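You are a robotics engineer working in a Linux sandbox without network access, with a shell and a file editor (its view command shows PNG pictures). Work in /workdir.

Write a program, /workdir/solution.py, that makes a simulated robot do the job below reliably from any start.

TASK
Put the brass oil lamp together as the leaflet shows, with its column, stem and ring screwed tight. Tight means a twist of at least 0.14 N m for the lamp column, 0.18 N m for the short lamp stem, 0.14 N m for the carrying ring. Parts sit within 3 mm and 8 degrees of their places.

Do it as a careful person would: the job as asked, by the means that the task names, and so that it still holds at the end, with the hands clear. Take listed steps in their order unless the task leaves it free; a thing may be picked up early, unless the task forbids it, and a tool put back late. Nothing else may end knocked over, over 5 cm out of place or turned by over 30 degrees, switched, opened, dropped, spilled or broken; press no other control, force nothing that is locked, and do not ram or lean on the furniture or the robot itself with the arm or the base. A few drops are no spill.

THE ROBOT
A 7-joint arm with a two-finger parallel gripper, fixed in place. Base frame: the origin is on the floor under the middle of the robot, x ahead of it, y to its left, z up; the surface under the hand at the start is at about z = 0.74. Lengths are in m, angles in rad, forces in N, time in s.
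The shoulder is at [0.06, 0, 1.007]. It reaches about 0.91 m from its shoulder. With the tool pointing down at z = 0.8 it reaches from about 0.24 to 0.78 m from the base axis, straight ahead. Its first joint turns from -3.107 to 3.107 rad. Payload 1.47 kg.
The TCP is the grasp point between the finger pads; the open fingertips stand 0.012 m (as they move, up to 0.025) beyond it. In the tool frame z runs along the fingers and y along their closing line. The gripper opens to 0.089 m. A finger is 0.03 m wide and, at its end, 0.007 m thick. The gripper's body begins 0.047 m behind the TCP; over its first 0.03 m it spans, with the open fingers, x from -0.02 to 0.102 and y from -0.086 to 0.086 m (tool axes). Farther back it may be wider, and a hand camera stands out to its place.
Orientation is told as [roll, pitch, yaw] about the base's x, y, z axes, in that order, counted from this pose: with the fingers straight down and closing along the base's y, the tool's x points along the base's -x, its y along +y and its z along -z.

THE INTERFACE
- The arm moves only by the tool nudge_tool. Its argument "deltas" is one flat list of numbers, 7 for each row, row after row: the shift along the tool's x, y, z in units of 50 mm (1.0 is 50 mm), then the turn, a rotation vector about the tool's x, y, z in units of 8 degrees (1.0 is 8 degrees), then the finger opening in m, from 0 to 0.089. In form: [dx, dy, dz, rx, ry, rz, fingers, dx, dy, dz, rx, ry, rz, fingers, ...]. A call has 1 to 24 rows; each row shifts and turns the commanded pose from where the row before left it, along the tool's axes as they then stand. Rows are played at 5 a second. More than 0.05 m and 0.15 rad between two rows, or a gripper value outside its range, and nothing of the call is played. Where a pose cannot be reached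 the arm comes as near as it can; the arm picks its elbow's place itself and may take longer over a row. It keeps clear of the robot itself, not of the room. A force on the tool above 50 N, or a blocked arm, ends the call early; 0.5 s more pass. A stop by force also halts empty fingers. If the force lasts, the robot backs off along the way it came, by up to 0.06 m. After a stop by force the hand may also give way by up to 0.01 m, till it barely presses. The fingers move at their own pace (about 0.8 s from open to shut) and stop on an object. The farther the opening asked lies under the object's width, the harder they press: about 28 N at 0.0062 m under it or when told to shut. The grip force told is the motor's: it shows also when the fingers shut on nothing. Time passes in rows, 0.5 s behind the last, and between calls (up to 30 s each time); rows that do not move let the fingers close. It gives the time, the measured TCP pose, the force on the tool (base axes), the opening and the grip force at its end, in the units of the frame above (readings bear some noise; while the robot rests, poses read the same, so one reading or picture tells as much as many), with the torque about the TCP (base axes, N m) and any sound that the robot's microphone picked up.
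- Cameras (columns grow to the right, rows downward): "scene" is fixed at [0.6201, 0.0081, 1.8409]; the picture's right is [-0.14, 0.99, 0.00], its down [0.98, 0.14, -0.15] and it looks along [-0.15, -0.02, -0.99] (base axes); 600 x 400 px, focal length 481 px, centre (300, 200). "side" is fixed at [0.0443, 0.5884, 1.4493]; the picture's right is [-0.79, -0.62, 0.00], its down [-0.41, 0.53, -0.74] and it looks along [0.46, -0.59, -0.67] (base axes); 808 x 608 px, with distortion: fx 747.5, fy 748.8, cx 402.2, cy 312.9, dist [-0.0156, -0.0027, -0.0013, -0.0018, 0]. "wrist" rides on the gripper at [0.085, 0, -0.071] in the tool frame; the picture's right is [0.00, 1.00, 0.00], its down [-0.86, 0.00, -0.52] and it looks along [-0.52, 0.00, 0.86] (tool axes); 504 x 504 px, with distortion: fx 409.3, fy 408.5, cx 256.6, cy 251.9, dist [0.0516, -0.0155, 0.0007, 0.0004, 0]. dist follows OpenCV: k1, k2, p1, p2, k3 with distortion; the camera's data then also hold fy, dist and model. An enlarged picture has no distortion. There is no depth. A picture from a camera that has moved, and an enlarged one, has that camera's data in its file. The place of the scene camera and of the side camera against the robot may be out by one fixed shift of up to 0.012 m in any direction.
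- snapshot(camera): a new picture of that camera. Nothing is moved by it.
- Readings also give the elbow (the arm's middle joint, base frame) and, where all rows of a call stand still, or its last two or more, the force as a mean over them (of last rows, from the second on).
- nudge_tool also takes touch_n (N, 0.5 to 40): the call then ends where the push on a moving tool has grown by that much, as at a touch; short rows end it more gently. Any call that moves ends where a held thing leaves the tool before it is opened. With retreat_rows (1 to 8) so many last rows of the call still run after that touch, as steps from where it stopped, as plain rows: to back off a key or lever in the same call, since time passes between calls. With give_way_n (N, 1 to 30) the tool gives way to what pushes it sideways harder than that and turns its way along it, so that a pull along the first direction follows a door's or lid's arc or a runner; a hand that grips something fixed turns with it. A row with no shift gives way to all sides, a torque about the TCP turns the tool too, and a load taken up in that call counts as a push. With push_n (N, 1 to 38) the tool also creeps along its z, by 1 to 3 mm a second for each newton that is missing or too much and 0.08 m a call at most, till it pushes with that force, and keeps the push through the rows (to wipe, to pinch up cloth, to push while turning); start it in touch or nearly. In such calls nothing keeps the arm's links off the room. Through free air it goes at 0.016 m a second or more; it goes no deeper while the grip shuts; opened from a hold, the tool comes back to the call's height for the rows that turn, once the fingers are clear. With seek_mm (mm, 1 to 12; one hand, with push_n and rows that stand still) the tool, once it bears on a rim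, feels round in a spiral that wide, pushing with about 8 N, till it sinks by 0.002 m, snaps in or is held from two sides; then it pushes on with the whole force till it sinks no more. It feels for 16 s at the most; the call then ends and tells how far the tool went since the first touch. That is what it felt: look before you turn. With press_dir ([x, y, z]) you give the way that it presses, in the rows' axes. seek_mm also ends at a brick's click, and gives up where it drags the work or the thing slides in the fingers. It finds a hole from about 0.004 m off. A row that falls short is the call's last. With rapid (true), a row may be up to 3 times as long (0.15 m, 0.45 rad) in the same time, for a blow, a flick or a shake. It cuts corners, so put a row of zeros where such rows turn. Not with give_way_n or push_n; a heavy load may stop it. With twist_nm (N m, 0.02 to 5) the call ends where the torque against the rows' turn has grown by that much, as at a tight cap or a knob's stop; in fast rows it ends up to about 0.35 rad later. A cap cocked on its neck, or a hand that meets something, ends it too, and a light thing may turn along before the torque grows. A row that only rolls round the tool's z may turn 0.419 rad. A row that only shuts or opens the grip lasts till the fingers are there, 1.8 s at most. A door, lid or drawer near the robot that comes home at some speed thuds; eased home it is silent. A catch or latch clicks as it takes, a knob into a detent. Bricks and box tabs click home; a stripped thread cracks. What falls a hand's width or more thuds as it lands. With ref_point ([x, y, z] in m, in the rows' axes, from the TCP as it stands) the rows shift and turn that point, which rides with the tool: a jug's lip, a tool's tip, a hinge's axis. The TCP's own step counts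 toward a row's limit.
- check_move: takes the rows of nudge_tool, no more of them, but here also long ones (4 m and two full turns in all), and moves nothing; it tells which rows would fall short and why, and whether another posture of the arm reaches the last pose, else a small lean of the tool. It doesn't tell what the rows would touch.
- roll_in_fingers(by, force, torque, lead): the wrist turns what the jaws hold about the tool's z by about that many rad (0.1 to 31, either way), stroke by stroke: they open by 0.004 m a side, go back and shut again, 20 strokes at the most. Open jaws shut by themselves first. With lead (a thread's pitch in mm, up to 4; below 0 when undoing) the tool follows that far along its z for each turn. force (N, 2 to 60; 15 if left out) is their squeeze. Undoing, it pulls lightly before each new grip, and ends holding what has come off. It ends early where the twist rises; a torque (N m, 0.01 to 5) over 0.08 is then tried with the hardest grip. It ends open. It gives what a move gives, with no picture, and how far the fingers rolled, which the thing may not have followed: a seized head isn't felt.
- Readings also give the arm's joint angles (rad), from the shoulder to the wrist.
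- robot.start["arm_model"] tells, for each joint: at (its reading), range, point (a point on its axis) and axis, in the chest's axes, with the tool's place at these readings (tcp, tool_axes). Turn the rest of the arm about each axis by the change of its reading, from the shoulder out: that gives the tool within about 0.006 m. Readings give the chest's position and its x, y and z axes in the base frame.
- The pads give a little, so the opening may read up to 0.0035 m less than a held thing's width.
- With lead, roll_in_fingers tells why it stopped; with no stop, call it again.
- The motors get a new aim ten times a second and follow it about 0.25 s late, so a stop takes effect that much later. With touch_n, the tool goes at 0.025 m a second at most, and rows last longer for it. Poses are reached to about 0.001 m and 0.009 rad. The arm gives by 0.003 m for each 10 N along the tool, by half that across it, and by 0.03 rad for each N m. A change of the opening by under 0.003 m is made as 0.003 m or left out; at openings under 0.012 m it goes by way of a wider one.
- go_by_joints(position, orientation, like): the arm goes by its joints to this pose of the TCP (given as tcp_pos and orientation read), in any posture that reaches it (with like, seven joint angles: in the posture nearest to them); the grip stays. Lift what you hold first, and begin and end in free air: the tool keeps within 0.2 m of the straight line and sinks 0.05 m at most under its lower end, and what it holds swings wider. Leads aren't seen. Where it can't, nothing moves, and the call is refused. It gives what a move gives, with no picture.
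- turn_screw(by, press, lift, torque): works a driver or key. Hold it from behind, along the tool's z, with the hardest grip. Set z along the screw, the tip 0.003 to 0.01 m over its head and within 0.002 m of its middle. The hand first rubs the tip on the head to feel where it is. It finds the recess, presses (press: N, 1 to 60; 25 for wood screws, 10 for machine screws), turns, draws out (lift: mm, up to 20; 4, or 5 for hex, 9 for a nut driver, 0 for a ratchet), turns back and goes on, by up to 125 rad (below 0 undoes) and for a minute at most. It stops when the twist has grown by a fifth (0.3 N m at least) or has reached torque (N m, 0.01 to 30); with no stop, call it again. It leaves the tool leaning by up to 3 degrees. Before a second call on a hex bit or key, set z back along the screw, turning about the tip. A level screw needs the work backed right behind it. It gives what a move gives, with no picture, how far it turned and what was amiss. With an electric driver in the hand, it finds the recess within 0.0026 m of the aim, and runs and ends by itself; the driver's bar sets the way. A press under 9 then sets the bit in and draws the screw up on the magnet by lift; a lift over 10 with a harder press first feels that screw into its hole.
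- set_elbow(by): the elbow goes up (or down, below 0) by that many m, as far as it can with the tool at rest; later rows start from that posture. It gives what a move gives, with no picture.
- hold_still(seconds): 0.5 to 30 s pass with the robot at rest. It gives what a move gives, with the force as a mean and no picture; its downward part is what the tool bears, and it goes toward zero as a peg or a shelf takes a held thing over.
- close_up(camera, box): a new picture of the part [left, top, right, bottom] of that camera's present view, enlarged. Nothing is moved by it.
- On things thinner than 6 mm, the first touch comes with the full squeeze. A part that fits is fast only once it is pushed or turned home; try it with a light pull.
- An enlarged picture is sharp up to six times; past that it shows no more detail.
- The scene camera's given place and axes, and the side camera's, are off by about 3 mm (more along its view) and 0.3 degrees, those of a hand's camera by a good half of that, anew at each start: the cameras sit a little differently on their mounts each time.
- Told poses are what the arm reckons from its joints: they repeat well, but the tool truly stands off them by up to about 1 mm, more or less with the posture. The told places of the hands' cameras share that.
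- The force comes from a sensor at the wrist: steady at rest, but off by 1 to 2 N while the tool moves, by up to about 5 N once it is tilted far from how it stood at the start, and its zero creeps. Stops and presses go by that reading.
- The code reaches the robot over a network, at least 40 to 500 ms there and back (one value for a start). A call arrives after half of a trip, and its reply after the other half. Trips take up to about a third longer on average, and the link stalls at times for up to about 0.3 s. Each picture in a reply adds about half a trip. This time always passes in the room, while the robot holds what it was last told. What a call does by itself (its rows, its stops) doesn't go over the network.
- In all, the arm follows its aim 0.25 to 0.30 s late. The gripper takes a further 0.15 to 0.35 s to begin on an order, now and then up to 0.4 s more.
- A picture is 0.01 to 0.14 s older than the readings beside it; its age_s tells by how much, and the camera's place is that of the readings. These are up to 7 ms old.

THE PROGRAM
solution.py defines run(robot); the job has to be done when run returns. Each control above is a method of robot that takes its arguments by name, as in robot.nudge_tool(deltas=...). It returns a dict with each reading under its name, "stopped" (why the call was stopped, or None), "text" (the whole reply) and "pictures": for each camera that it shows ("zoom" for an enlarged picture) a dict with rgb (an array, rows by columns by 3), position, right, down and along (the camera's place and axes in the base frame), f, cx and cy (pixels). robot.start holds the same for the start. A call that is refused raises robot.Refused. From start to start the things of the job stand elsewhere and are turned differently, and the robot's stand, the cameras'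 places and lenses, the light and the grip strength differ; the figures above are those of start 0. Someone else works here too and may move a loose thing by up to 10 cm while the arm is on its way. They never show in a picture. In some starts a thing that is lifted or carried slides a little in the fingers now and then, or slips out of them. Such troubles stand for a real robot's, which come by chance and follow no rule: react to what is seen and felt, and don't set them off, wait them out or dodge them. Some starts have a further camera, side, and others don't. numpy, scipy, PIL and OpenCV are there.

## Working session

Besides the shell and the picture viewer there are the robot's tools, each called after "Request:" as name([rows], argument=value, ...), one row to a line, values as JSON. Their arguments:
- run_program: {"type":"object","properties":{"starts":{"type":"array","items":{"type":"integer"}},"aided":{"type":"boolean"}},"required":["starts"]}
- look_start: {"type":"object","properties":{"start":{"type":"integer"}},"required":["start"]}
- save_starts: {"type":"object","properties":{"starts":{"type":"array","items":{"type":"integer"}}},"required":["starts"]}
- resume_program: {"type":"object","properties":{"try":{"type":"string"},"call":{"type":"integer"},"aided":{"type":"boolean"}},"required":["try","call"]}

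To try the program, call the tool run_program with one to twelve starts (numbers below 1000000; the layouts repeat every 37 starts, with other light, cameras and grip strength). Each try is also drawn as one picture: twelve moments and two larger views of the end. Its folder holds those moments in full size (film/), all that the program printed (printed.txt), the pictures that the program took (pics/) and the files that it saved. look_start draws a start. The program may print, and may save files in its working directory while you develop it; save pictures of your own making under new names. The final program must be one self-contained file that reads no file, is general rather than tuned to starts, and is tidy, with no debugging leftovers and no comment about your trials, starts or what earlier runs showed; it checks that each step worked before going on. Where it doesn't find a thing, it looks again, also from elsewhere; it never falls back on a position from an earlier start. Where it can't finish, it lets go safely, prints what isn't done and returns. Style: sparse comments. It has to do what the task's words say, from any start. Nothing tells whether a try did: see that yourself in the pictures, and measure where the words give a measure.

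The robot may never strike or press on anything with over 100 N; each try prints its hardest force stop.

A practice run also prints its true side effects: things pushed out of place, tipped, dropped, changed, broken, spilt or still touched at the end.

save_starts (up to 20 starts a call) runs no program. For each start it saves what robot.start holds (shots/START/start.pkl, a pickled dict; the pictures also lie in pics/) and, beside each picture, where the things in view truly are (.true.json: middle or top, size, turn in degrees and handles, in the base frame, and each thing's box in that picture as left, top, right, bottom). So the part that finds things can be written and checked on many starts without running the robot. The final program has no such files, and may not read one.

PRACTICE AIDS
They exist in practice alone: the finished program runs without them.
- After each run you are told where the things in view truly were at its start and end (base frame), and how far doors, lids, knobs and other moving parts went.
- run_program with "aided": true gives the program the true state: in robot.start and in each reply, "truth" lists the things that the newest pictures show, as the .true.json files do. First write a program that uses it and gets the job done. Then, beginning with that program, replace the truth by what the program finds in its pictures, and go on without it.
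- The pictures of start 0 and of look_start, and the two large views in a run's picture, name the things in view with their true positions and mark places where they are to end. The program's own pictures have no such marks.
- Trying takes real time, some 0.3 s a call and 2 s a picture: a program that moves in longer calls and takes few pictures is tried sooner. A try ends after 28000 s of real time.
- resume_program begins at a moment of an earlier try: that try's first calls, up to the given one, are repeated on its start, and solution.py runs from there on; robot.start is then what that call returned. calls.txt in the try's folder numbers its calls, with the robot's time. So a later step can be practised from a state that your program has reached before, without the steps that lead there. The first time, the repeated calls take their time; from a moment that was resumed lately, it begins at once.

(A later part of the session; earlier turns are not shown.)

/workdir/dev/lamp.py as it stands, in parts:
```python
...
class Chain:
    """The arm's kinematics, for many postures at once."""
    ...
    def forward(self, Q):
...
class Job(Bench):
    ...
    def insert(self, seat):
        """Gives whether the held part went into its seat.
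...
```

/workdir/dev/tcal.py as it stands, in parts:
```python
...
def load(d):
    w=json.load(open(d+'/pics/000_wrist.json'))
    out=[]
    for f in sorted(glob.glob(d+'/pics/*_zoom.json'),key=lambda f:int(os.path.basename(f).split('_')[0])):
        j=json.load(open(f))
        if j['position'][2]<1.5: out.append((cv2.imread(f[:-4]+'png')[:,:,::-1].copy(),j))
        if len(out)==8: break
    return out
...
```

```bash
cd /workdir; cat > dev/tmp/rd5.py <<'E'
import sys; sys.path.insert(0,'/workdir/dev')
from lamp import *
import pickle
np.set_printoptions(precision=3, suppress=True, linewidth=250)
S = pickle.load(open('/workdir/runs/087_start417/state_389.pkl', 'rb'))
chain = Chain.__new__(Chain); chain.__dict__.update(S['chain'])
R,log=pickle.load(open('/workdir/dev/tmp/gbj.pkl','rb'))
bad=R[:,0]>0
out=[]
for a,w,g,m in log:
    T,ax,pv=chain.forward(np.linspace(a,w,41))
    z=np.c_[pv[:,3,2],pv[:,4,2],pv[:,6,2]]; t=T[:,2,3]
    out.append(np.r_[z.min(0)-z[0]-min(t[-1]-t[0],0), z[0], z[-1], t[0], t[-1], (z.min(0)-z[0])])
out=np.array(out)
s=out[:,:2].min(1)
print('elbow wrist flange (net sink) | start | end | tcp0 tcp1 | raw sink')
for i in np.argsort(s)[:70]: print('BAD' if bad[i] else '   ', out[i])
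print()
for i in np.argsort(s)[70:]:
    if bad[i]: print('BAD',out[i])
E
python3 dev/tmp/rd5.py
```

```text
elbow wrist flange (net sink) | start | end | tcp0 tcp1 | raw sink
    [ 0.072 -0.177 -0.089  1.289  1.48   1.442  1.288  1.23   1.279  1.326  1.253 -0.001 -0.25  -0.163]
    [-0.056 -0.172 -0.067  1.305  1.442  1.336  1.249  1.27   1.269  1.195  1.198 -0.056 -0.172 -0.067]
BAD [ 0.006 -0.158 -0.091  1.299  1.576  1.493  1.304  1.412  1.395  1.357  1.351  0.    -0.164 -0.097]
    [-0.035 -0.156 -0.07   1.305  1.486  1.387  1.262  1.322  1.309  1.239  1.231 -0.043 -0.164 -0.078]
    [ 0.01  -0.155 -0.094  1.285  1.508  1.448  1.282  1.34   1.341  1.313  1.301 -0.003 -0.168 -0.107]
    [ 0.05  -0.155 -0.101  1.286  1.491  1.408  1.291  1.286  1.257  1.263  1.213  0.    -0.205 -0.151]
BAD [-0.143  0.     0.     1.277  1.195  1.097  1.135  1.311  1.31   0.948  1.247 -0.143  0.     0.   ]
    [ 0.197 -0.142 -0.115  1.292  1.573  1.489  1.298  1.234  1.178  1.342  1.146  0.    -0.338 -0.311]
    [ 0.054 -0.142 -0.102  1.3    1.602  1.525  1.29   1.396  1.359  1.38   1.316 -0.01  -0.206 -0.166]
BAD [ 0.023 -0.142 -0.069  1.298  1.551  1.53   1.266  1.354  1.406  1.43   1.374 -0.032 -0.197 -0.124]
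    [ 0.066 -0.14  -0.084  1.305  1.518  1.448  1.253  1.26   1.246  1.308  1.191 -0.052 -0.258 -0.202]
    [ 0.113 -0.134 -0.092  1.29   1.52   1.416  1.295  1.273  1.211  1.267  1.154  0.    -0.247 -0.205]
    [-0.017 -0.127 -0.03   1.304  1.469  1.369  1.286  1.342  1.34   1.233  1.303 -0.017 -0.127 -0.03 ]
    [ 0.026 -0.125 -0.1    1.297  1.437  1.351  1.302  1.286  1.225  1.203  1.177  0.    -0.151 -0.126]
    [ 0.075 -0.124 -0.099  1.289  1.556  1.493  1.294  1.356  1.319  1.364  1.288  0.    -0.2   -0.174]
    [-0.006 -0.119 -0.064  1.3    1.392  1.302  1.295  1.273  1.238  1.163  1.198 -0.006 -0.119 -0.064]
BAD [-0.004 -0.115 -0.06   1.304  1.617  1.589  1.3    1.502  1.529  1.472  1.475 -0.004 -0.115 -0.06 ]
    [ 0.076 -0.114 -0.086  1.304  1.485  1.388  1.295  1.285  1.216  1.241  1.156 -0.01  -0.2   -0.172]
BAD [ 0.023 -0.111 -0.053  1.294  1.544  1.515  1.281  1.398  1.426  1.398  1.363 -0.013 -0.147 -0.089]
    [ 0.019 -0.109 -0.062  1.3    1.52   1.425  1.29   1.381  1.333  1.275  1.246 -0.01  -0.138 -0.092]
    [ 0.059 -0.109 -0.056  1.304  1.453  1.396  1.253  1.234  1.23   1.285  1.175 -0.051 -0.219 -0.166]
BAD [-0.014 -0.105 -0.046  1.303  1.544  1.507  1.289  1.438  1.461  1.385  1.432 -0.014 -0.105 -0.046]
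    [ 0.097 -0.104 -0.051  1.259  1.423  1.388  1.255  1.218  1.235  1.269  1.168 -0.004 -0.205 -0.152]
BAD [-0.008 -0.102 -0.055  1.303  1.593  1.513  1.295  1.492  1.459  1.368  1.393 -0.008 -0.102 -0.055]
    [ 0.028 -0.101 -0.039  1.304  1.502  1.422  1.246  1.315  1.297  1.275  1.189 -0.058 -0.187 -0.125]
    [ 0.221 -0.099 -0.097  1.301  1.584  1.517  1.305  1.263  1.199  1.379  1.158  0.    -0.32  -0.318]
    [-0.021 -0.099 -0.023  1.297  1.394  1.306  1.276  1.294  1.283  1.21   1.214 -0.021 -0.099 -0.023]
BAD [-0.098  0.     0.     1.261  1.196  1.098  1.162  1.331  1.32   0.948  1.245 -0.098  0.     0.   ]
    [-0.008 -0.098 -0.039  1.295  1.489  1.414  1.278  1.382  1.366  1.27   1.26  -0.017 -0.107 -0.048]
BAD [ 0.061 -0.092 -0.072  1.273  1.584  1.573  1.271  1.428  1.438  1.47   1.407 -0.002 -0.156 -0.135]
    [ 0.145 -0.092 -0.062  1.304  1.544  1.485  1.293  1.295  1.266  1.348  1.191 -0.012 -0.248 -0.219]
    [-0.009 -0.09  -0.063  1.302  1.495  1.4    1.291  1.403  1.335  1.251  1.25  -0.011 -0.092 -0.065]
BAD [-0.004 -0.088 -0.046  1.299  1.517  1.478  1.283  1.416  1.419  1.372  1.359 -0.017 -0.101 -0.059]
    [ 0.162 -0.087 -0.069  1.292  1.496  1.458  1.28   1.234  1.215  1.339  1.165 -0.012 -0.262 -0.243]
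BAD [ 0.059 -0.087 -0.069  1.271  1.516  1.489  1.292  1.369  1.361  1.391  1.332  0.    -0.147 -0.129]
    [-0.015 -0.084 -0.026  1.292  1.483  1.395  1.276  1.399  1.368  1.254  1.283 -0.015 -0.084 -0.026]
    [ 0.204 -0.082 -0.052  1.274  1.477  1.462  1.279  1.191  1.207  1.365  1.161  0.    -0.286 -0.256]
BAD [ 0.018 -0.08  -0.034  1.286  1.565  1.565  1.277  1.459  1.504  1.489  1.463 -0.008 -0.106 -0.061]
    [-0.009 -0.08  -0.01   1.303  1.436  1.325  1.294  1.356  1.315  1.192  1.212 -0.009 -0.08  -0.01 ]
    [ 0.079 -0.08  -0.032  1.301  1.485  1.417  1.272  1.297  1.277  1.275  1.167 -0.029 -0.188 -0.14 ]
    [ 0.023 -0.079 -0.036  1.288  1.508  1.45   1.299  1.407  1.392  1.341  1.319  0.    -0.102 -0.058]
    [-0.003 -0.078 -0.042  1.295  1.4    1.338  1.292  1.321  1.295  1.23   1.268 -0.003 -0.078 -0.042]
BAD [ 0.031 -0.078 -0.042  1.262  1.439  1.446  1.264  1.331  1.373  1.361  1.33   0.    -0.109 -0.073]
    [ 0.191 -0.075 -0.026  1.3    1.569  1.524  1.276  1.28   1.284  1.418  1.203 -0.023 -0.289 -0.24 ]
BAD [ 0.    -0.074 -0.022  1.274  1.58   1.555  1.3    1.506  1.533  1.44   1.468  0.    -0.074 -0.022]
BAD [-0.012 -0.071 -0.029  1.304  1.525  1.47   1.286  1.448  1.436  1.342  1.336 -0.018 -0.077 -0.034]
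    [ 0.051 -0.071 -0.042  1.285  1.517  1.403  1.293  1.395  1.311  1.259  1.208  0.    -0.122 -0.093]
BAD [-0.018 -0.071 -0.044  1.303  1.562  1.514  1.285  1.491  1.47   1.406  1.413 -0.018 -0.071 -0.044]
    [ 0.047 -0.071 -0.036  1.296  1.503  1.41   1.304  1.385  1.326  1.26   1.213  0.    -0.118 -0.083]
BAD [-0.006 -0.069 -0.029  1.29   1.503  1.477  1.251  1.401  1.414  1.37   1.337 -0.039 -0.102 -0.063]
    [-0.004 -0.068 -0.053  1.302  1.416  1.368  1.297  1.348  1.315  1.237  1.255 -0.004 -0.068 -0.053]
    [ 0.108 -0.067 -0.024  1.304  1.563  1.52   1.282  1.365  1.366  1.408  1.277 -0.022 -0.197 -0.154]
    [ 0.052 -0.067 -0.06   1.304  1.493  1.43   1.298  1.368  1.312  1.29   1.233 -0.006 -0.124 -0.118]
    [-0.005 -0.066 -0.024  1.286  1.348  1.297  1.281  1.281  1.272  1.172  1.199 -0.005 -0.066 -0.024]
BAD [-0.023 -0.066 -0.029  1.293  1.474  1.472  1.249  1.387  1.421  1.387  1.366 -0.044 -0.087 -0.05 ]
BAD [ 0.037 -0.065 -0.033  1.279  1.6    1.594  1.266  1.486  1.512  1.495  1.446 -0.012 -0.114 -0.082]
BAD [-0.027 -0.064 -0.032  1.303  1.5    1.473  1.266  1.425  1.429  1.358  1.347 -0.037 -0.075 -0.043]
BAD [ 0.019 -0.063 -0.053  1.294  1.572  1.56   1.302  1.49   1.489  1.461  1.442  0.    -0.081 -0.072]
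    [-0.025 -0.062 -0.032  1.304  1.451  1.387  1.279  1.389  1.355  1.272  1.284 -0.025 -0.062 -0.032]
    [ 0.097 -0.061 -0.062  1.298  1.506  1.463  1.276  1.325  1.281  1.348  1.228 -0.022 -0.181 -0.182]
    [ 0.016 -0.06  -0.055  1.305  1.478  1.383  1.297  1.394  1.305  1.234  1.21  -0.008 -0.084 -0.078]
    [ 0.    -0.06  -0.017  1.302  1.607  1.566  1.305  1.547  1.549  1.44   1.475  0.    -0.06  -0.017]
    [ 0.075 -0.059 -0.042  1.304  1.512  1.418  1.304  1.378  1.301  1.301  1.226 -0.    -0.134 -0.117]
    [-0.027 -0.059  0.     1.292  1.444  1.377  1.266  1.385  1.378  1.238  1.3   -0.027 -0.059  0.   ]
    [ 0.    -0.059 -0.007  1.292  1.481  1.419  1.294  1.422  1.42   1.29   1.336  0.    -0.059 -0.007]
    [ 0.041 -0.059 -0.037  1.305  1.621  1.574  1.296  1.513  1.487  1.446  1.397 -0.008 -0.108 -0.086]
    [-0.058  0.     0.     1.302  1.4    1.327  1.243  1.472  1.493  1.2    1.424 -0.058  0.     0.   ]
    [ 0.149 -0.058 -0.06   1.304  1.531  1.514  1.293  1.313  1.294  1.407  1.247 -0.012 -0.218 -0.221]
    [ 0.016 -0.058 -0.028  1.301  1.446  1.354  1.303  1.373  1.31   1.206  1.19   0.    -0.074 -0.044]
    [ 0.096 -0.058 -0.032  1.304  1.589  1.517  1.302  1.434  1.388  1.382  1.284 -0.002 -0.156 -0.129]

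BAD [-0.001  0.     0.     1.136  1.387  1.418  1.135  1.447  1.51   1.381  1.506 -0.001  0.     0.   ]
BAD [0.    0.    0.    1.191 1.188 1.111 1.228 1.25  1.17  0.965 1.024 0.    0.    0.   ]
BAD [0.    0.    0.    1.222 1.274 1.246 1.242 1.348 1.288 1.131 1.152 0.    0.    0.   ]
BAD [ 0.     0.    -0.029  1.067  1.128  1.043  1.168  1.129  1.014  0.894  0.907  0.     0.    -0.029]
BAD [0.    0.    0.    1.254 1.002 0.933 1.302 1.151 1.177 0.794 1.122 0.    0.    0.   ]
BAD [ 0.04   0.04   0.028  1.089  1.06   1.027  1.19   1.09   1.015  0.912  0.871  0.     0.    -0.012]
BAD [ 0.317  0.193  0.076  1.251  1.317  1.363  1.248  1.19   1.119  1.322  1.002 -0.003 -0.127 -0.244]
BAD [ 0.194  0.208  0.085  1.302  1.171  1.213  1.282  1.165  1.084  1.17   0.956 -0.02  -0.006 -0.129]
```

```bash
cd /workdir; sed -n '420,600p' runs/087_start417/trace.txt | grep -v "plan wick holder inf\|-- $\|cannot be taken" | cut -c1-240; python3 - <<'E'
import cv2,glob,numpy as np
fs=sorted(glob.glob('runs/087_start417/dbg/*.jpg'))
fs=[f for f in fs if int(f.split('/')[-1][:3]) in (130,131,137,138,139,140,146,147)]
ims=[cv2.resize(cv2.imread(f),(480,480)) for f in fs]
for im,f in zip(ims,fs): cv2.putText(im,f.split('/')[-1],(5,18),0,0.55,(0,255,255),2)
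cv2.imwrite('view/a.png',np.vstack([np.hstack(ims[:4]),np.hstack(ims[4:])]))
E
```

```text
 922.3 c627 SETBACK the wick holder cannot be made out 
 932.9 c638 survey; missing [] #138
 944.9 c644 locate wick holder 0.9537 [ 0.396 -0.252  0.748] 89.5 #139
 947.5 c645 NOTE ways [[-0.025, -0.015, 0.104, 0.0], [-0.03, -0.033, 0.115, 0.0], [-0.033, -0.0, 0.015, 0.0], [-0.033, -0.006, 0.014, 0.0]] 
 950.9 c646 NOTE drag wick holder [ 0.396 -0.252  0.755] [-0.015  0.104  0.   ] 20.17 
 954.6 c647 stopped: stopped in row 16: the force on the tool changed by as much as was asked; the commanded po [0.2 0.3 0.9] [-0.06  0.06  0.02] 
 958.2 c648 dragged [ 0.5 -2.   5.9] [ 0.381 -0.15   0.764] 
 967.6 c652 doubtful [('wick holder', 0.0, array([ 0.381, -0.148,  0.748]))] #140
 967.6 c652 SETBACK the wick holder cannot be made out 
 978.5 c663 survey; missing ['wick holder'] #141
 988.9 c666 doubtful [] #142
 991.1 c668 doubtful [('wick holder', 0.86, array([ 0.395, -0.253,  0.748]))] #143
 993.2 c671 locate wick holder 0.9494 [ 0.396 -0.252  0.748] 89.49 #144
 996.0 c672 NOTE ways [[-0.027, -0.027, 0.117, 0.0], [-0.031, -0.01, 0.104, 0.0], [-0.032, -0.005, 0.014, 0.0], [-0.033, 0.0, 0.015, 0.0]] 
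1001.4 c673 NOTE drag wick holder [ 0.396 -0.252  0.755] [-0.027  0.117  0.   ] 32.03 
1005.0 c674 stopped: stopped in row 15: the force on the tool changed by as much as was asked; the commanded po [0.4 0.8 1. ] [-0.08  0.07  0.07] 
1009.1 c675 dragged [ 0.7 -3.5  6.2] [ 0.37  -0.136  0.769] 
1018.5 c681 doubtful [('wick holder', 0.34, array([ 0.368, -0.135,  0.748])), ('wick holder', 0.84, array([ 0.396, -0.252,  0.748]))] #145
1021.1 c684 locate wick holder 0.9485 [ 0.396 -0.251  0.748] 89.64 #146
1024.5 c685 NOTE ways [[-0.023, -0.019, 0.103, 0.0], [-0.031, -0.005, 0.014, 0.0], [-0.032, -0.001, 0.015, 0.0], [-0.033, -0.006, 0.014, 0.0]] 
1029.1 c686 NOTE drag wick holder [ 0.397 -0.251  0.755] [-0.019  0.103  0.   ] 19.88 
1032.8 c687 stopped: stopped in row 15: the force on the tool changed by as much as was asked; the commanded po [0.3 0.1 0. ] [-0.04  0.01  0.01] 
1036.4 c688 dragged [ 0.4 -2.7  4.8] [ 0.378 -0.15   0.764] 
1042.3 c692 doubtful [('wick holder', 0.0, array([ 0.377, -0.148,  0.748]))] #147
1042.3 c692 SETBACK the wick holder cannot be made out 
1051.3 c703 survey; missing [] #148
1064.3 c709 locate wick holder 0.9389 [ 0.396 -0.251  0.748] 89.49 #149
1066.8 c710 NOTE ways [[-0.027, -0.014, 0.104, 0.0], [-0.029, -0.032, 0.116, 0.0], [-0.033, -0.006, 0.014, 0.0], [-0.033, -0.0, 0.015, 0.0]] 
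1070.3 c711 NOTE drag wick holder [ 0.396 -0.251  0.755] [-0.014  0.104  0.   ] 20 
1074.0 c712 stopped: stopped in row 16: the force on the tool changed by as much as was asked; the commanded po [0.1 0.3 0.8] [-0.05  0.03  0.02] 
1077.7 c713 dragged [ 0.1 -3.1  5.2] [ 0.382 -0.15   0.764] 
1086.9 c717 doubtful [('wick holder', 0.0, array([ 0.382, -0.147,  0.748]))] #150
1086.9 c717 SETBACK the wick holder cannot be made out 
1097.9 c728 survey; missing [] #151
1109.8 c734 locate wick holder 0.9617 [ 0.396 -0.252  0.748] 89.32 #152
1114.7 c737 locate wick holder 0.9322 [ 0.396 -0.252  0.748] 89.59 #153
1117.2 c738 NOTE ways [[-0.023, -0.018, 0.103, 0.0], [-0.031, -0.036, 0.115, 0.0], [-0.032, -0.001, 0.015, 0.0], [-0.033, -0.006, 0.014, 0.0]] 
1121.7 c739 NOTE drag wick holder [ 0.397 -0.252  0.755] [-0.018  0.103  0.   ] 20 
1125.3 c740 stopped: stopped in row 15: the force on the tool changed by as much as was asked; the commanded po [0.1 0.3 0.8] [-0.05  0.02  0.02] 
1129.0 c741 dragged [-0.6 -2.7  5. ] [ 0.381 -0.144  0.768] 
1136.6 c745 doubtful [('wick holder', 0.0, array([ 0.378, -0.149,  0.748]))] #154
1136.6 c745 SETBACK the wick holder cannot be made out 
1146.7 c756 survey; missing ['wick holder'] #155
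1156.7 c759 doubtful [('wick holder', 0.93, array([ 0.397, -0.252,  0.749]))] #156
1159.3 c762 locate wick holder 0.9432 [ 0.396 -0.253  0.748] 89.73 #157
1162.6 c763 NOTE ways [[-0.028, -0.03, 0.116, 0.0], [-0.028, -0.013, 0.104, 0.0], [-0.032, -0.006, 0.014, 0.0], [-0.033, 0.0, 0.015, 0.0]] 
1167.9 c764 NOTE drag wick holder [ 0.396 -0.253  0.755] [-0.03   0.116  0.   ] 31.91 
1171.4 c765 stopped: stopped in row 15: the force on the tool changed by as much as was asked; the commanded po [0.3 0.5 1.3] [-0.07  0.04  0.05] 
1175.5 c766 dragged [ 1.2 -3.2  6. ] [ 0.367 -0.138  0.769] 
1184.8 c772 doubtful [('wick holder', 0.24, array([ 0.366, -0.137,  0.748])), ('wick holder', 0.8, array([ 0.396, -0.253,  0.748]))] #158
1186.8 c775 locate wick holder 0.9488 [ 0.396 -0.252  0.748] 89.84 #159
1189.2 c776 NOTE ways [[-0.024, -0.025, 0.117, 0.0], [-0.032, -0.001, 0.015, 0.0], [-0.032, -0.005, 0.014, 0.0], [-0.033, -0.007, 0.013, 0.0]] 
1195.1 c777 NOTE drag wick holder [ 0.397 -0.253  0.755] [-0.025  0.117  0.   ] 32.2 
1198.7 c778 stopped: stopped in row 15: the force on the tool changed by as much as was asked; the commanded po [ 0.2 -0.3  2.4] [-0.03  0.07  0.05] 
1202.8 c779 dragged [ 1.2 -3.   5.7] [ 0.373 -0.137  0.769] 
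1212.4 c785 doubtful [('wick holder', 0.09, array([ 0.371, -0.135,  0.748])), ('wick holder', 0.85, array([ 0.396, -0.254,  0.748]))] #160
1215.0 c788 locate wick holder 0.9482 [ 0.396 -0.252  0.748] 89.79 #161
1218.6 c789 NOTE ways [[-0.024, -0.017, 0.104, 0.0], [-0.031, -0.035, 0.115, 0.0], [-0.032, -0.0, 0.015, 0.0], [-0.032, -0.006, 0.014, 0.0]] 
1224.2 c790 NOTE drag wick holder [ 0.397 -0.252  0.755] [-0.017  0.104  0.   ] 20.11 
1227.9 c791 stopped: stopped in row 15: the force on the tool changed by as much as was asked; the commanded po [0.3 0.2 0.8] [-0.03  0.05  0.04] 
1231.5 c792 dragged [ 0.6 -2.6  5. ] [ 0.378 -0.144  0.768] 
1239.3 c797 doubtful [('wick holder', 0.0, array([ 0.379, -0.149,  0.748]))] #162
1239.3 c797 SETBACK the wick holder cannot be made out 
1248.4 c808 survey; missing ['wick holder'] #163
1257.9 c811 doubtful [('wick holder', 0.87, array([ 0.399, -0.252,  0.749]))] #164
1260.5 c814 locate wick holder 0.9391 [ 0.396 -0.253  0.748] 89.48 #165
1263.8 c815 NOTE ways [[-0.027, -0.029, 0.116, 0.0], [-0.03, -0.012, 0.104, 0.0], [-0.032, -0.006, 0.014, 0.0], [-0.033, 0.0, 0.015, 0.0]] 
1269.0 c816 NOTE drag wick holder [ 0.397 -0.253  0.755] [-0.029  0.116  0.   ] 31.97 
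1272.6 c817 stopped: stopped in row 15: the force on the tool changed by as much as was asked; the commanded po [0.4 0.  0.4] [-0.04  0.03  0.05] 
1276.6 c818 dragged [ 1.3 -3.   6.3] [ 0.369 -0.137  0.769] 
1286.0 c824 doubtful [('wick holder', 0.26, array([ 0.367, -0.137,  0.748])), ('wick holder', 0.82, array([ 0.397, -0.254,  0.748]))] #166
1288.0 c827 locate wick holder 0.9234 [ 0.397 -0.253  0.748] 90.08 #167
1292.0 c830 locate wick holder 0.9404 [ 0.396 -0.253  0.748] 89.79 #168
1294.6 c831 NOTE ways [[-0.026, -0.016, 0.104, 0.0], [-0.03, -0.033, 0.115, 0.0], [-0.033, -0.006, 0.014, 0.0], [-0.033, -0.0, 0.015, 0.0]] 
1300.3 c832 NOTE drag wick holder [ 0.397 -0.253  0.755] [-0.016  0.104  0.   ] 20.11 
1304.0 c833 stopped: stopped in row 15: the force on the tool changed by as much as was asked; the commanded po [0.3 0.5 1.2] [-0.12  0.03  0.05] 
1307.6 c834 dragged [-0.6 -4.1  7.4] [ 0.378 -0.145  0.768] 
1315.4 c839 doubtful [('wick holder', 0.0, array([ 0.381, -0.149,  0.748]))] #169
1315.4 c839 SETBACK the wick holder cannot be made out 
1325.3 c850 survey; missing ['wick holder'] #170
1335.7 c853 doubtful [] #171
1338.3 c855 doubtful [('wick holder', 0.83, array([ 0.396, -0.254,  0.748]))] #172
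1341.2 c858 locate wick holder 0.947 [ 0.397 -0.253  0.748] 89.5 #173
1343.6 c859 NOTE ways [[-0.025, -0.028, 0.117, 0.0], [-0.031, -0.002, 0.015, 0.0], [-0.032, -0.005, 0.014, 0.0], [-0.034, -0.007, 0.013, 0.0]] 
1348.8 c860 NOTE drag wick holder [ 0.397 -0.253  0.755] [-0.028  0.117  0.   ] 32.09 
1352.3 c861 stopped: stopped in row 15: the force on the tool changed by as much as was asked; the commanded po [ 0.3 -0.5  1.4] [-0.05 -0.02  0.02] 
1356.2 c862 dragged [ 1.7 -2.9  6. ] [ 0.37  -0.137  0.768] 
1365.6 c868 doubtful [('wick holder', 0.23, array([ 0.369, -0.136,  0.748])), ('wick holder', 0.85, array([ 0.397, -0.254,  0.748]))] #174
1367.4 c871 locate wick holder 0.9402 [ 0.396 -0.253  0.748] 89.91 #175
1369.8 c872 NOTE ways [[-0.023, -0.02, 0.103, 0.0], [-0.032, -0.005, 0.014, 0.0], [-0.032, -0.001, 0.015, 0.0], [-0.033, -0.007, 0.014, 0.0]] 
1376.3 c873 NOTE drag wick holder [ 0.397 -0.253  0.755] [-0.02   0.103  0.   ] 19.77 
1380.0 c874 stopped: stopped in row 15: the force on the tool changed by as much as was asked; the commanded po [0.  0.5 1. ] [-0.05 -0.01  0.03] 
1383.6 c875 dragged [ 0.6 -2.9  4.7] [ 0.375 -0.145  0.768] 
1390.8 c879 doubtful [('wick holder', 0.0, array([ 0.377, -0.15 ,  0.748]))] #176
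1390.8 c879 SETBACK the wick holder cannot be made out 
1399.8 c890 survey; missing ['wick holder'] #177
1408.7 c893 doubtful [] #178
1411.3 c895 doubtful [('wick holder', 0.82, array([ 0.397, -0.254,  0.748]))] #179
1414.2 c898 locate wick holder 0.9497 [ 0.397 -0.253  0.748] 89.34 #180
1416.9 c899 NOTE ways [[-0.027, -0.015, 0.104, 0.0], [-0.029, -0.032, 0.116, 0.0], [-0.033, -0.006, 0.014, 0.0], [-0.033, -0.0, 0.015, 0.0]] 
1421.4 c900 NOTE drag wick holder [ 0.397 -0.254  0.755] [-0.015  0.104  0.   ] 20 
1425.0 c901 stopped: stopped in row 15: the force on the tool changed by as much as was asked; the commanded po [ 0.3 -0.2  0.3] [-0.02  0.01  0.02] 
1428.7 c902 dragged [ 0.2 -2.6  4.8] [ 0.385 -0.144  0.768] 
1436.3 c906 doubtful [('wick holder', 0.0, array([ 0.382, -0.15 ,  0.748]))] #181
1436.3 c906 SETBACK the wick holder cannot be made out 
1446.4 c917 survey; missing [] #182
1459.2 c923 locate wick holder 0.9698 [ 0.397 -0.254  0.748] 89.72 #183
1461.8 c924 NOTE ways [[-0.025, -0.027, 0.117, 0.0], [-0.032, -0.001, 0.015, 0.0], [-0.032, -0.005, 0.014, 0.0], [-0.034, -0.007, 0.013, 0.0]] 
1467.0 c925 NOTE drag wick holder [ 0.398 -0.254  0.755] [-0.027  0.117  0.   ] 32.2 
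1470.6 c926 stopped: stopped in row 15: the force on the tool changed by as much as was asked; the commanded po [ 0.3 -0.2  1.1] [-0.04  0.02  0.03] 
1474.5 c927 dragged [ 0.2 -2.7  5.7] [ 0.372 -0.138  0.768] 
1484.9 c933 doubtful [('wick holder', 0.07, array([ 0.371, -0.137,  0.748])), ('wick holder', 0.83, array([ 0.397, -0.254,  0.748]))] #184
1486.9 c936 locate wick holder 0.9278 [ 0.397 -0.254  0.748] 89.68 #185
1490.7 c939 locate wick holder 0.9396 [ 0.397 -0.253  0.748] 89.86 #186
```

View /workdir/view/a.png

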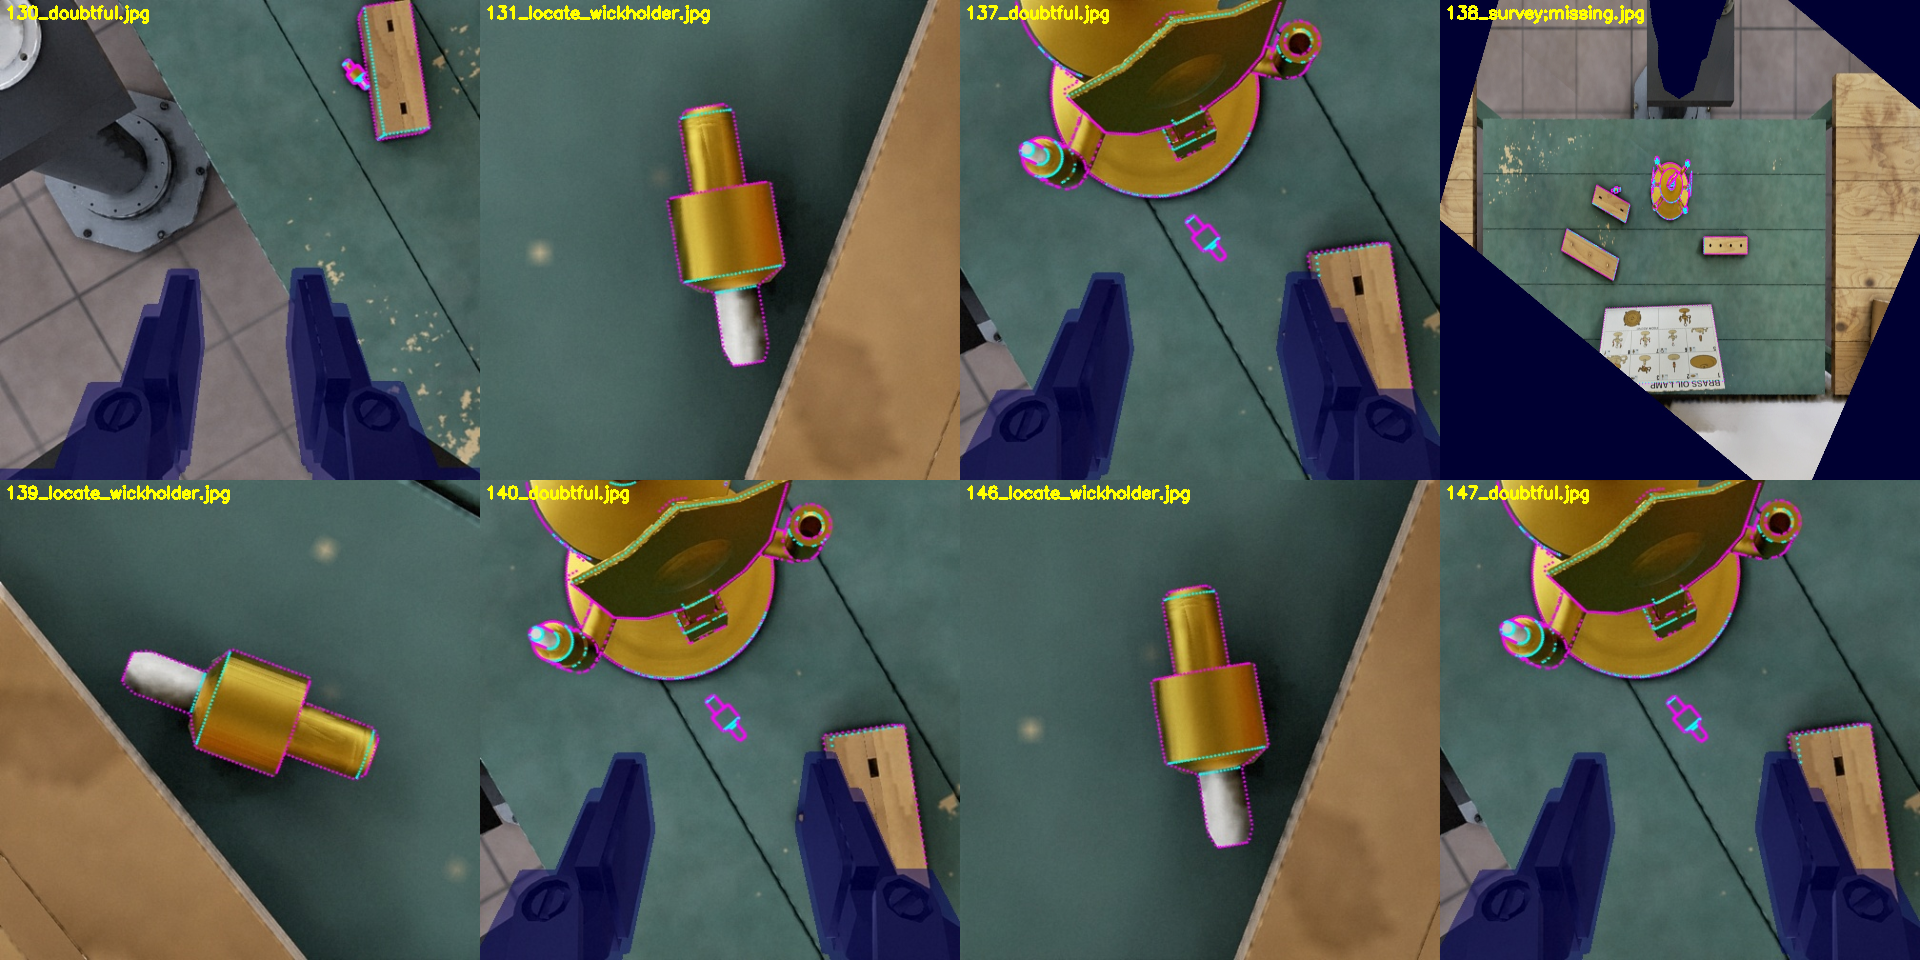

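```bash
cd /workdir; for f in runs/*/trace.txt; do case $f in *087_start417*) continue;; esac; awk -v f=$f '/NOTE drag/{print f": "$0; n=1; next} n&&/dragged/{print "      "$0} n&&/ locate /{print "      "$0; n=0}' $f; done | cut -c1-200 | tail -90
```

```text
       935.2 c633 locate wick holder 0.9603 [ 0.425 -0.378  0.748] 89.77 #125
runs/063_start75/trace.txt:  988.1 c667 NOTE drag wick holder [ 0.334 -0.353  0.755] [-0.092  0.05   0.   ] 0.1146 
       995.4 c669 dragged [ 2.7 -0.6  6. ] [ 0.245 -0.306  0.764] 
      1003.7 c677 locate wick holder 0.966 [ 0.323 -0.346  0.748] 90.23 #135
runs/063_start75/trace.txt: 1015.1 c684 NOTE drag wick holder [ 0.322 -0.346  0.755] [-0.083  0.125  0.   ] 0.3085 
      1023.4 c686 dragged [ 1.7 -3.1  6.6] [ 0.241 -0.225  0.764] 
      1035.0 c693 locate wick holder 0.9277 [ 0.318 -0.34   0.748] 89.85 #138
runs/063_start75/trace.txt: 1041.5 c695 NOTE drag wick holder [ 0.318 -0.34   0.755] [-0.077  0.129  0.   ] 0.2292 
      1049.8 c697 dragged [ 0.2 -2.3  4.6] [ 0.241 -0.212  0.764] 
      1058.5 c704 locate wick holder 0.9809 [ 0.306 -0.342  0.748] 90.43 #140
runs/063_start75/trace.txt: 1064.9 c706 NOTE drag wick holder [ 0.306 -0.342  0.755] [-0.064  0.04   0.   ] 0.2562 
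      1071.4 c708 dragged [ 2.  -0.1  4.4] [ 0.244 -0.304  0.764] 
      1078.0 c715 locate wick holder 0.9718 [ 0.3   -0.338  0.748] 90.3 #142
runs/063_start78/trace.txt:  130.5 c76 NOTE drag ring [0.858 0.218 0.762] [-0.048  0.058  0.   ] 31.91 
       137.7 c78 dragged [ 0.2 -1.1  1. ] [0.803 0.274 0.773] 
       144.4 c83 locate ring 0.9109 [0.837 0.253 0.749] 97.44 #10
runs/063_start79/trace.txt:   58.8 c37 NOTE drag foot [0.636 0.379 0.784] [ 0.004 -0.045  0.   ] 0.2066 
        64.6 c39 dragged [0.1 0.1 0.1] [0.64  0.334 0.798] 
        70.0 c44 locate foot 0.9737 [0.636 0.38  0.763] 0.07951 #4
runs/063_start79/trace.txt:   76.3 c46 NOTE drag foot [0.636 0.379 0.784] [ 0.004 -0.12   0.   ] 0.2292 
        84.0 c48 dragged [ 0.   0.1 -0.1] [0.64  0.259 0.772] 
        91.1 c55 locate foot 0.9485 [0.636 0.379 0.763] 0.05922 #6
runs/063_start79/trace.txt:   96.7 c57 NOTE drag foot [0.636 0.378 0.784] [-0.001 -0.12   0.   ] 0.2562 
       104.6 c59 dragged [-0.1  0.1  0. ] [0.635 0.258 0.769] 
       112.9 c66 locate foot 0.9466 [0.636 0.379 0.763] 0.05184 #8
runs/063_start79/trace.txt:  119.6 c68 NOTE drag foot [0.636 0.379 0.784] [-0.011 -0.059  0.   ] 0.2066 
       125.9 c70 dragged [-0.1  0.1  0.1] [0.624 0.32  0.789] 
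       130.9 c75 locate foot 0.975 [0.636 0.38  0.763] 0.0764 #10
runs/063_start79/trace.txt:  137.2 c77 NOTE drag foot [0.636 0.379 0.784] [ 0.003 -0.12   0.   ] 0.3341 
       145.2 c79 dragged [-0.2  0.1 -0.3] [0.639 0.258 0.771] 
       153.0 c86 locate foot 0.9508 [0.636 0.379 0.763] 0.05351 #12
runs/063_start79/trace.txt:  162.1 c92 NOTE drag foot [0.636 0.378 0.784] [-0.012 -0.059  0.   ] 0.2066 
       168.5 c94 dragged [0.1 0.3 0. ] [0.624 0.319 0.789] 
       175.8 c101 locate foot 0.9499 [0.636 0.379 0.763] 0.04617 #15
runs/063_start79/trace.txt:  182.1 c103 NOTE drag foot [0.636 0.378 0.784] [ 0.002 -0.12   0.   ] 0.1146 
       190.0 c105 dragged [-0.1  0.1  0. ] [0.638 0.258 0.768] 
       198.1 c112 locate foot 0.9524 [0.636 0.38  0.763] 0.05271 #17
runs/063_start79/trace.txt:  205.5 c114 NOTE drag foot [0.636 0.379 0.784] [-0.01  -0.059  0.   ] 0.1146 
       211.8 c116 dragged [0.1 0.  0.2] [0.625 0.32  0.79 ] 
       217.7 c121 locate foot 0.9711 [0.636 0.379 0.763] 0.07197 #19
runs/063_start79/trace.txt:  223.9 c123 NOTE drag foot [0.636 0.378 0.784] [ 0.005 -0.105  0.   ] 0.3085 
       231.3 c125 dragged [-0.2  0.1 -0.1] [0.642 0.273 0.777] 
       238.6 c132 locate foot 0.955 [0.636 0.379 0.763] 0.0648 #21
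runs/063_start79/trace.txt:  244.7 c134 NOTE drag foot [0.636 0.378 0.784] [ 0.001 -0.12   0.   ] 0.2066 
       252.6 c136 dragged [-0.1  0.3  0. ] [0.635 0.259 0.768] 
       259.7 c143 locate foot 0.9425 [0.636 0.379 0.763] 0.05057 #23
runs/063_start79/trace.txt:  268.1 c149 NOTE drag foot [0.636 0.378 0.784] [ 0.005 -0.12   0.   ] 0.1146 
       276.0 c151 dragged [-0.2  0.1 -0.1] [0.639 0.259 0.769] 
       283.0 c158 locate foot 0.9556 [0.636 0.379 0.763] 0.05146 #26
runs/063_start79/trace.txt:  289.5 c160 NOTE drag foot [0.636 0.378 0.784] [-0.001 -0.12   0.   ] 0.2292 
       297.4 c162 dragged [-0.3  0.3  0. ] [0.634 0.258 0.768] 
       304.8 c169 locate foot 0.9467 [0.636 0.38  0.763] 0.05104 #28
runs/063_start79/trace.txt:  311.1 c171 NOTE drag foot [0.636 0.379 0.784] [ 0.008 -0.105  0.   ] 0 
       318.7 c173 dragged [-0.2  0.4  0.1] [0.643 0.274 0.774] 
       326.6 c180 locate foot 0.9552 [0.636 0.38  0.763] 0.05243 #30
runs/063_start79/trace.txt:  333.5 c182 NOTE drag foot [0.636 0.379 0.784] [-0.006 -0.06   0.   ] 0.1621 
       339.8 c184 dragged [0.  0.3 0. ] [0.63  0.319 0.79 ] 
       348.0 c191 locate foot 0.9389 [0.636 0.38  0.763] 0.05983 #32
runs/063_start79/trace.txt:  354.8 c193 NOTE drag foot [0.635 0.379 0.784] [-0.002 -0.09   0.   ] 0.3085 
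       362.0 c195 dragged [-0.1  0.4 -0.4] [0.634 0.289 0.78 ] 
       369.8 c202 locate foot 0.9477 [0.636 0.379 0.763] 0.05329 #34
runs/063_start86/trace.txt:   64.5 c39 NOTE drag ring [ 0.539 -0.536  0.762] [0.041 0.129 0.   ] 19.88 
        72.5 c41 dragged [-0.7 -1.1  0.6] [ 0.58  -0.406  0.767] 
runs/073_start123/trace.txt:   70.6 c39 NOTE drag ring [ 0.537 -0.537  0.762] [0.041 0.129 0.   ] 20.11 
        79.2 c41 dragged [-0.6 -2.6  3.7] [ 0.577 -0.411  0.771] 
        86.4 c46 locate column 0.9026 [ 0.569 -0.251  0.756] 92.68 #7
runs/073_start86/trace.txt:   61.0 c39 NOTE drag ring [ 0.538 -0.536  0.762] [0.041 0.129 0.   ] 20.11 
        69.1 c41 dragged [-1.8 -3.4  5.1] [ 0.578 -0.41   0.765] 
        97.2 c60 locate column 0.9698 [ 0.57  -0.249  0.757] 92.58 #6
runs/073_start97/trace.txt:   71.5 c40 NOTE drag ring [0.903 0.048 0.762] [-0.078 -0.071  0.   ] 55.81 
        79.3 c42 dragged [ 0.8 -0.9  5.3] [ 0.813 -0.013  0.78 ] 
        86.8 c48 locate ring 0.9269 [ 0.84  -0.005  0.749] 95.69 #5
runs/076_start30/trace.txt:  127.5 c80 NOTE drag ring [0.775 0.127 0.758] [-0.014 -0.043  0.   ] 20.11 
       133.3 c82 dragged [1.6 1.6 3.2] [0.762 0.085 0.776] 
       140.6 c87 locate column 0.8846 [0.881 0.158 0.76 ] 105.2 #10
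runs/086_start410/trace.txt:  531.4 c289 NOTE drag ring [0.828 0.289 0.762] [-0.044  0.095  0.   ] 44.06 
       539.8 c291 dragged [0.8 0.  5. ] [0.782 0.379 0.789] 
       546.0 c296 locate ring 0.8835 [0.801 0.364 0.749] 95.75 #42
runs/086_start410/trace.txt:  552.4 c298 NOTE drag ring [0.789 0.375 0.762] [-0.073  0.075  0.   ] 44 
       560.6 c300 dragged [ 2.3 -3.8  5.1] [0.706 0.453 0.782] 
       566.2 c305 locate ring 0.8708 [0.728 0.431 0.749] 95.87 #43
runs/087_start411/trace.txt:  107.4 c58 NOTE drag ring [0.858 0.218 0.762] [-0.122  0.087  0.   ] 32.2 
       116.9 c60 dragged [ 2.3 -1.8  4.8] [0.731 0.301 0.763] 
       126.8 c67 locate ring 0.8473 [0.823 0.275 0.749] 96.7 #8
runs/087_start414/trace.txt:   67.7 c39 NOTE drag ring [0.872 0.105 0.757] [-0.069  0.133  0.   ] 32.2 
        76.3 c41 dragged [ 0.9 -3.4  6.2] [0.798 0.234 0.762] 
        84.8 c48 locate ring 0.9094 [0.854 0.13  0.749] 96.24 #5
runs/087_start419/trace.txt:   62.9 c39 NOTE drag ring [ 0.537 -0.536  0.762] [0.041 0.129 0.   ] 20 
        71.0 c41 dragged [-0.6 -1.7  4.7] [ 0.577 -0.41   0.786] 
        76.9 c46 locate column 0.9278 [ 0.568 -0.25   0.757] 92.53 #4
```

```bash
cd /workdir; for f in runs/*/trace.txt; do case $f in *087_start417*) continue;; esac; awk -v f=$f '/NOTE drag (wick|stem|column|lid)/{print f": "$0; n=1; next} n&&/dragged/{print "      "$0} n&&/ locate /{print "      "$0; n=0}' $f; done | cut -c1-200 | head -60; for d in runs/063_start75; do tail -3 $d/printed.txt; done
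```

```text
runs/063_start75/trace.txt:  922.3 c626 NOTE drag wick holder [ 0.324 -0.348  0.755] [ 0.03  -0.116  0.   ] 0.3085 
       929.9 c628 dragged [-0.8  2.   5.7] [ 0.354 -0.464  0.778] 
       935.2 c633 locate wick holder 0.9603 [ 0.425 -0.378  0.748] 89.77 #125
runs/063_start75/trace.txt:  988.1 c667 NOTE drag wick holder [ 0.334 -0.353  0.755] [-0.092  0.05   0.   ] 0.1146 
       995.4 c669 dragged [ 2.7 -0.6  6. ] [ 0.245 -0.306  0.764] 
      1003.7 c677 locate wick holder 0.966 [ 0.323 -0.346  0.748] 90.23 #135
runs/063_start75/trace.txt: 1015.1 c684 NOTE drag wick holder [ 0.322 -0.346  0.755] [-0.083  0.125  0.   ] 0.3085 
      1023.4 c686 dragged [ 1.7 -3.1  6.6] [ 0.241 -0.225  0.764] 
      1035.0 c693 locate wick holder 0.9277 [ 0.318 -0.34   0.748] 89.85 #138
runs/063_start75/trace.txt: 1041.5 c695 NOTE drag wick holder [ 0.318 -0.34   0.755] [-0.077  0.129  0.   ] 0.2292 
      1049.8 c697 dragged [ 0.2 -2.3  4.6] [ 0.241 -0.212  0.764] 
      1058.5 c704 locate wick holder 0.9809 [ 0.306 -0.342  0.748] 90.43 #140
runs/063_start75/trace.txt: 1064.9 c706 NOTE drag wick holder [ 0.306 -0.342  0.755] [-0.064  0.04   0.   ] 0.2562 
      1071.4 c708 dragged [ 2.  -0.1  4.4] [ 0.244 -0.304  0.764] 
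      1078.0 c715 locate wick holder 0.9718 [ 0.3   -0.338  0.748] 90.3 #142
Setback: the shade has shifted in the fingers.
Setback: the wick holder does not sit in its place.
Setback: the wick holder cannot be taken where it lies.
```

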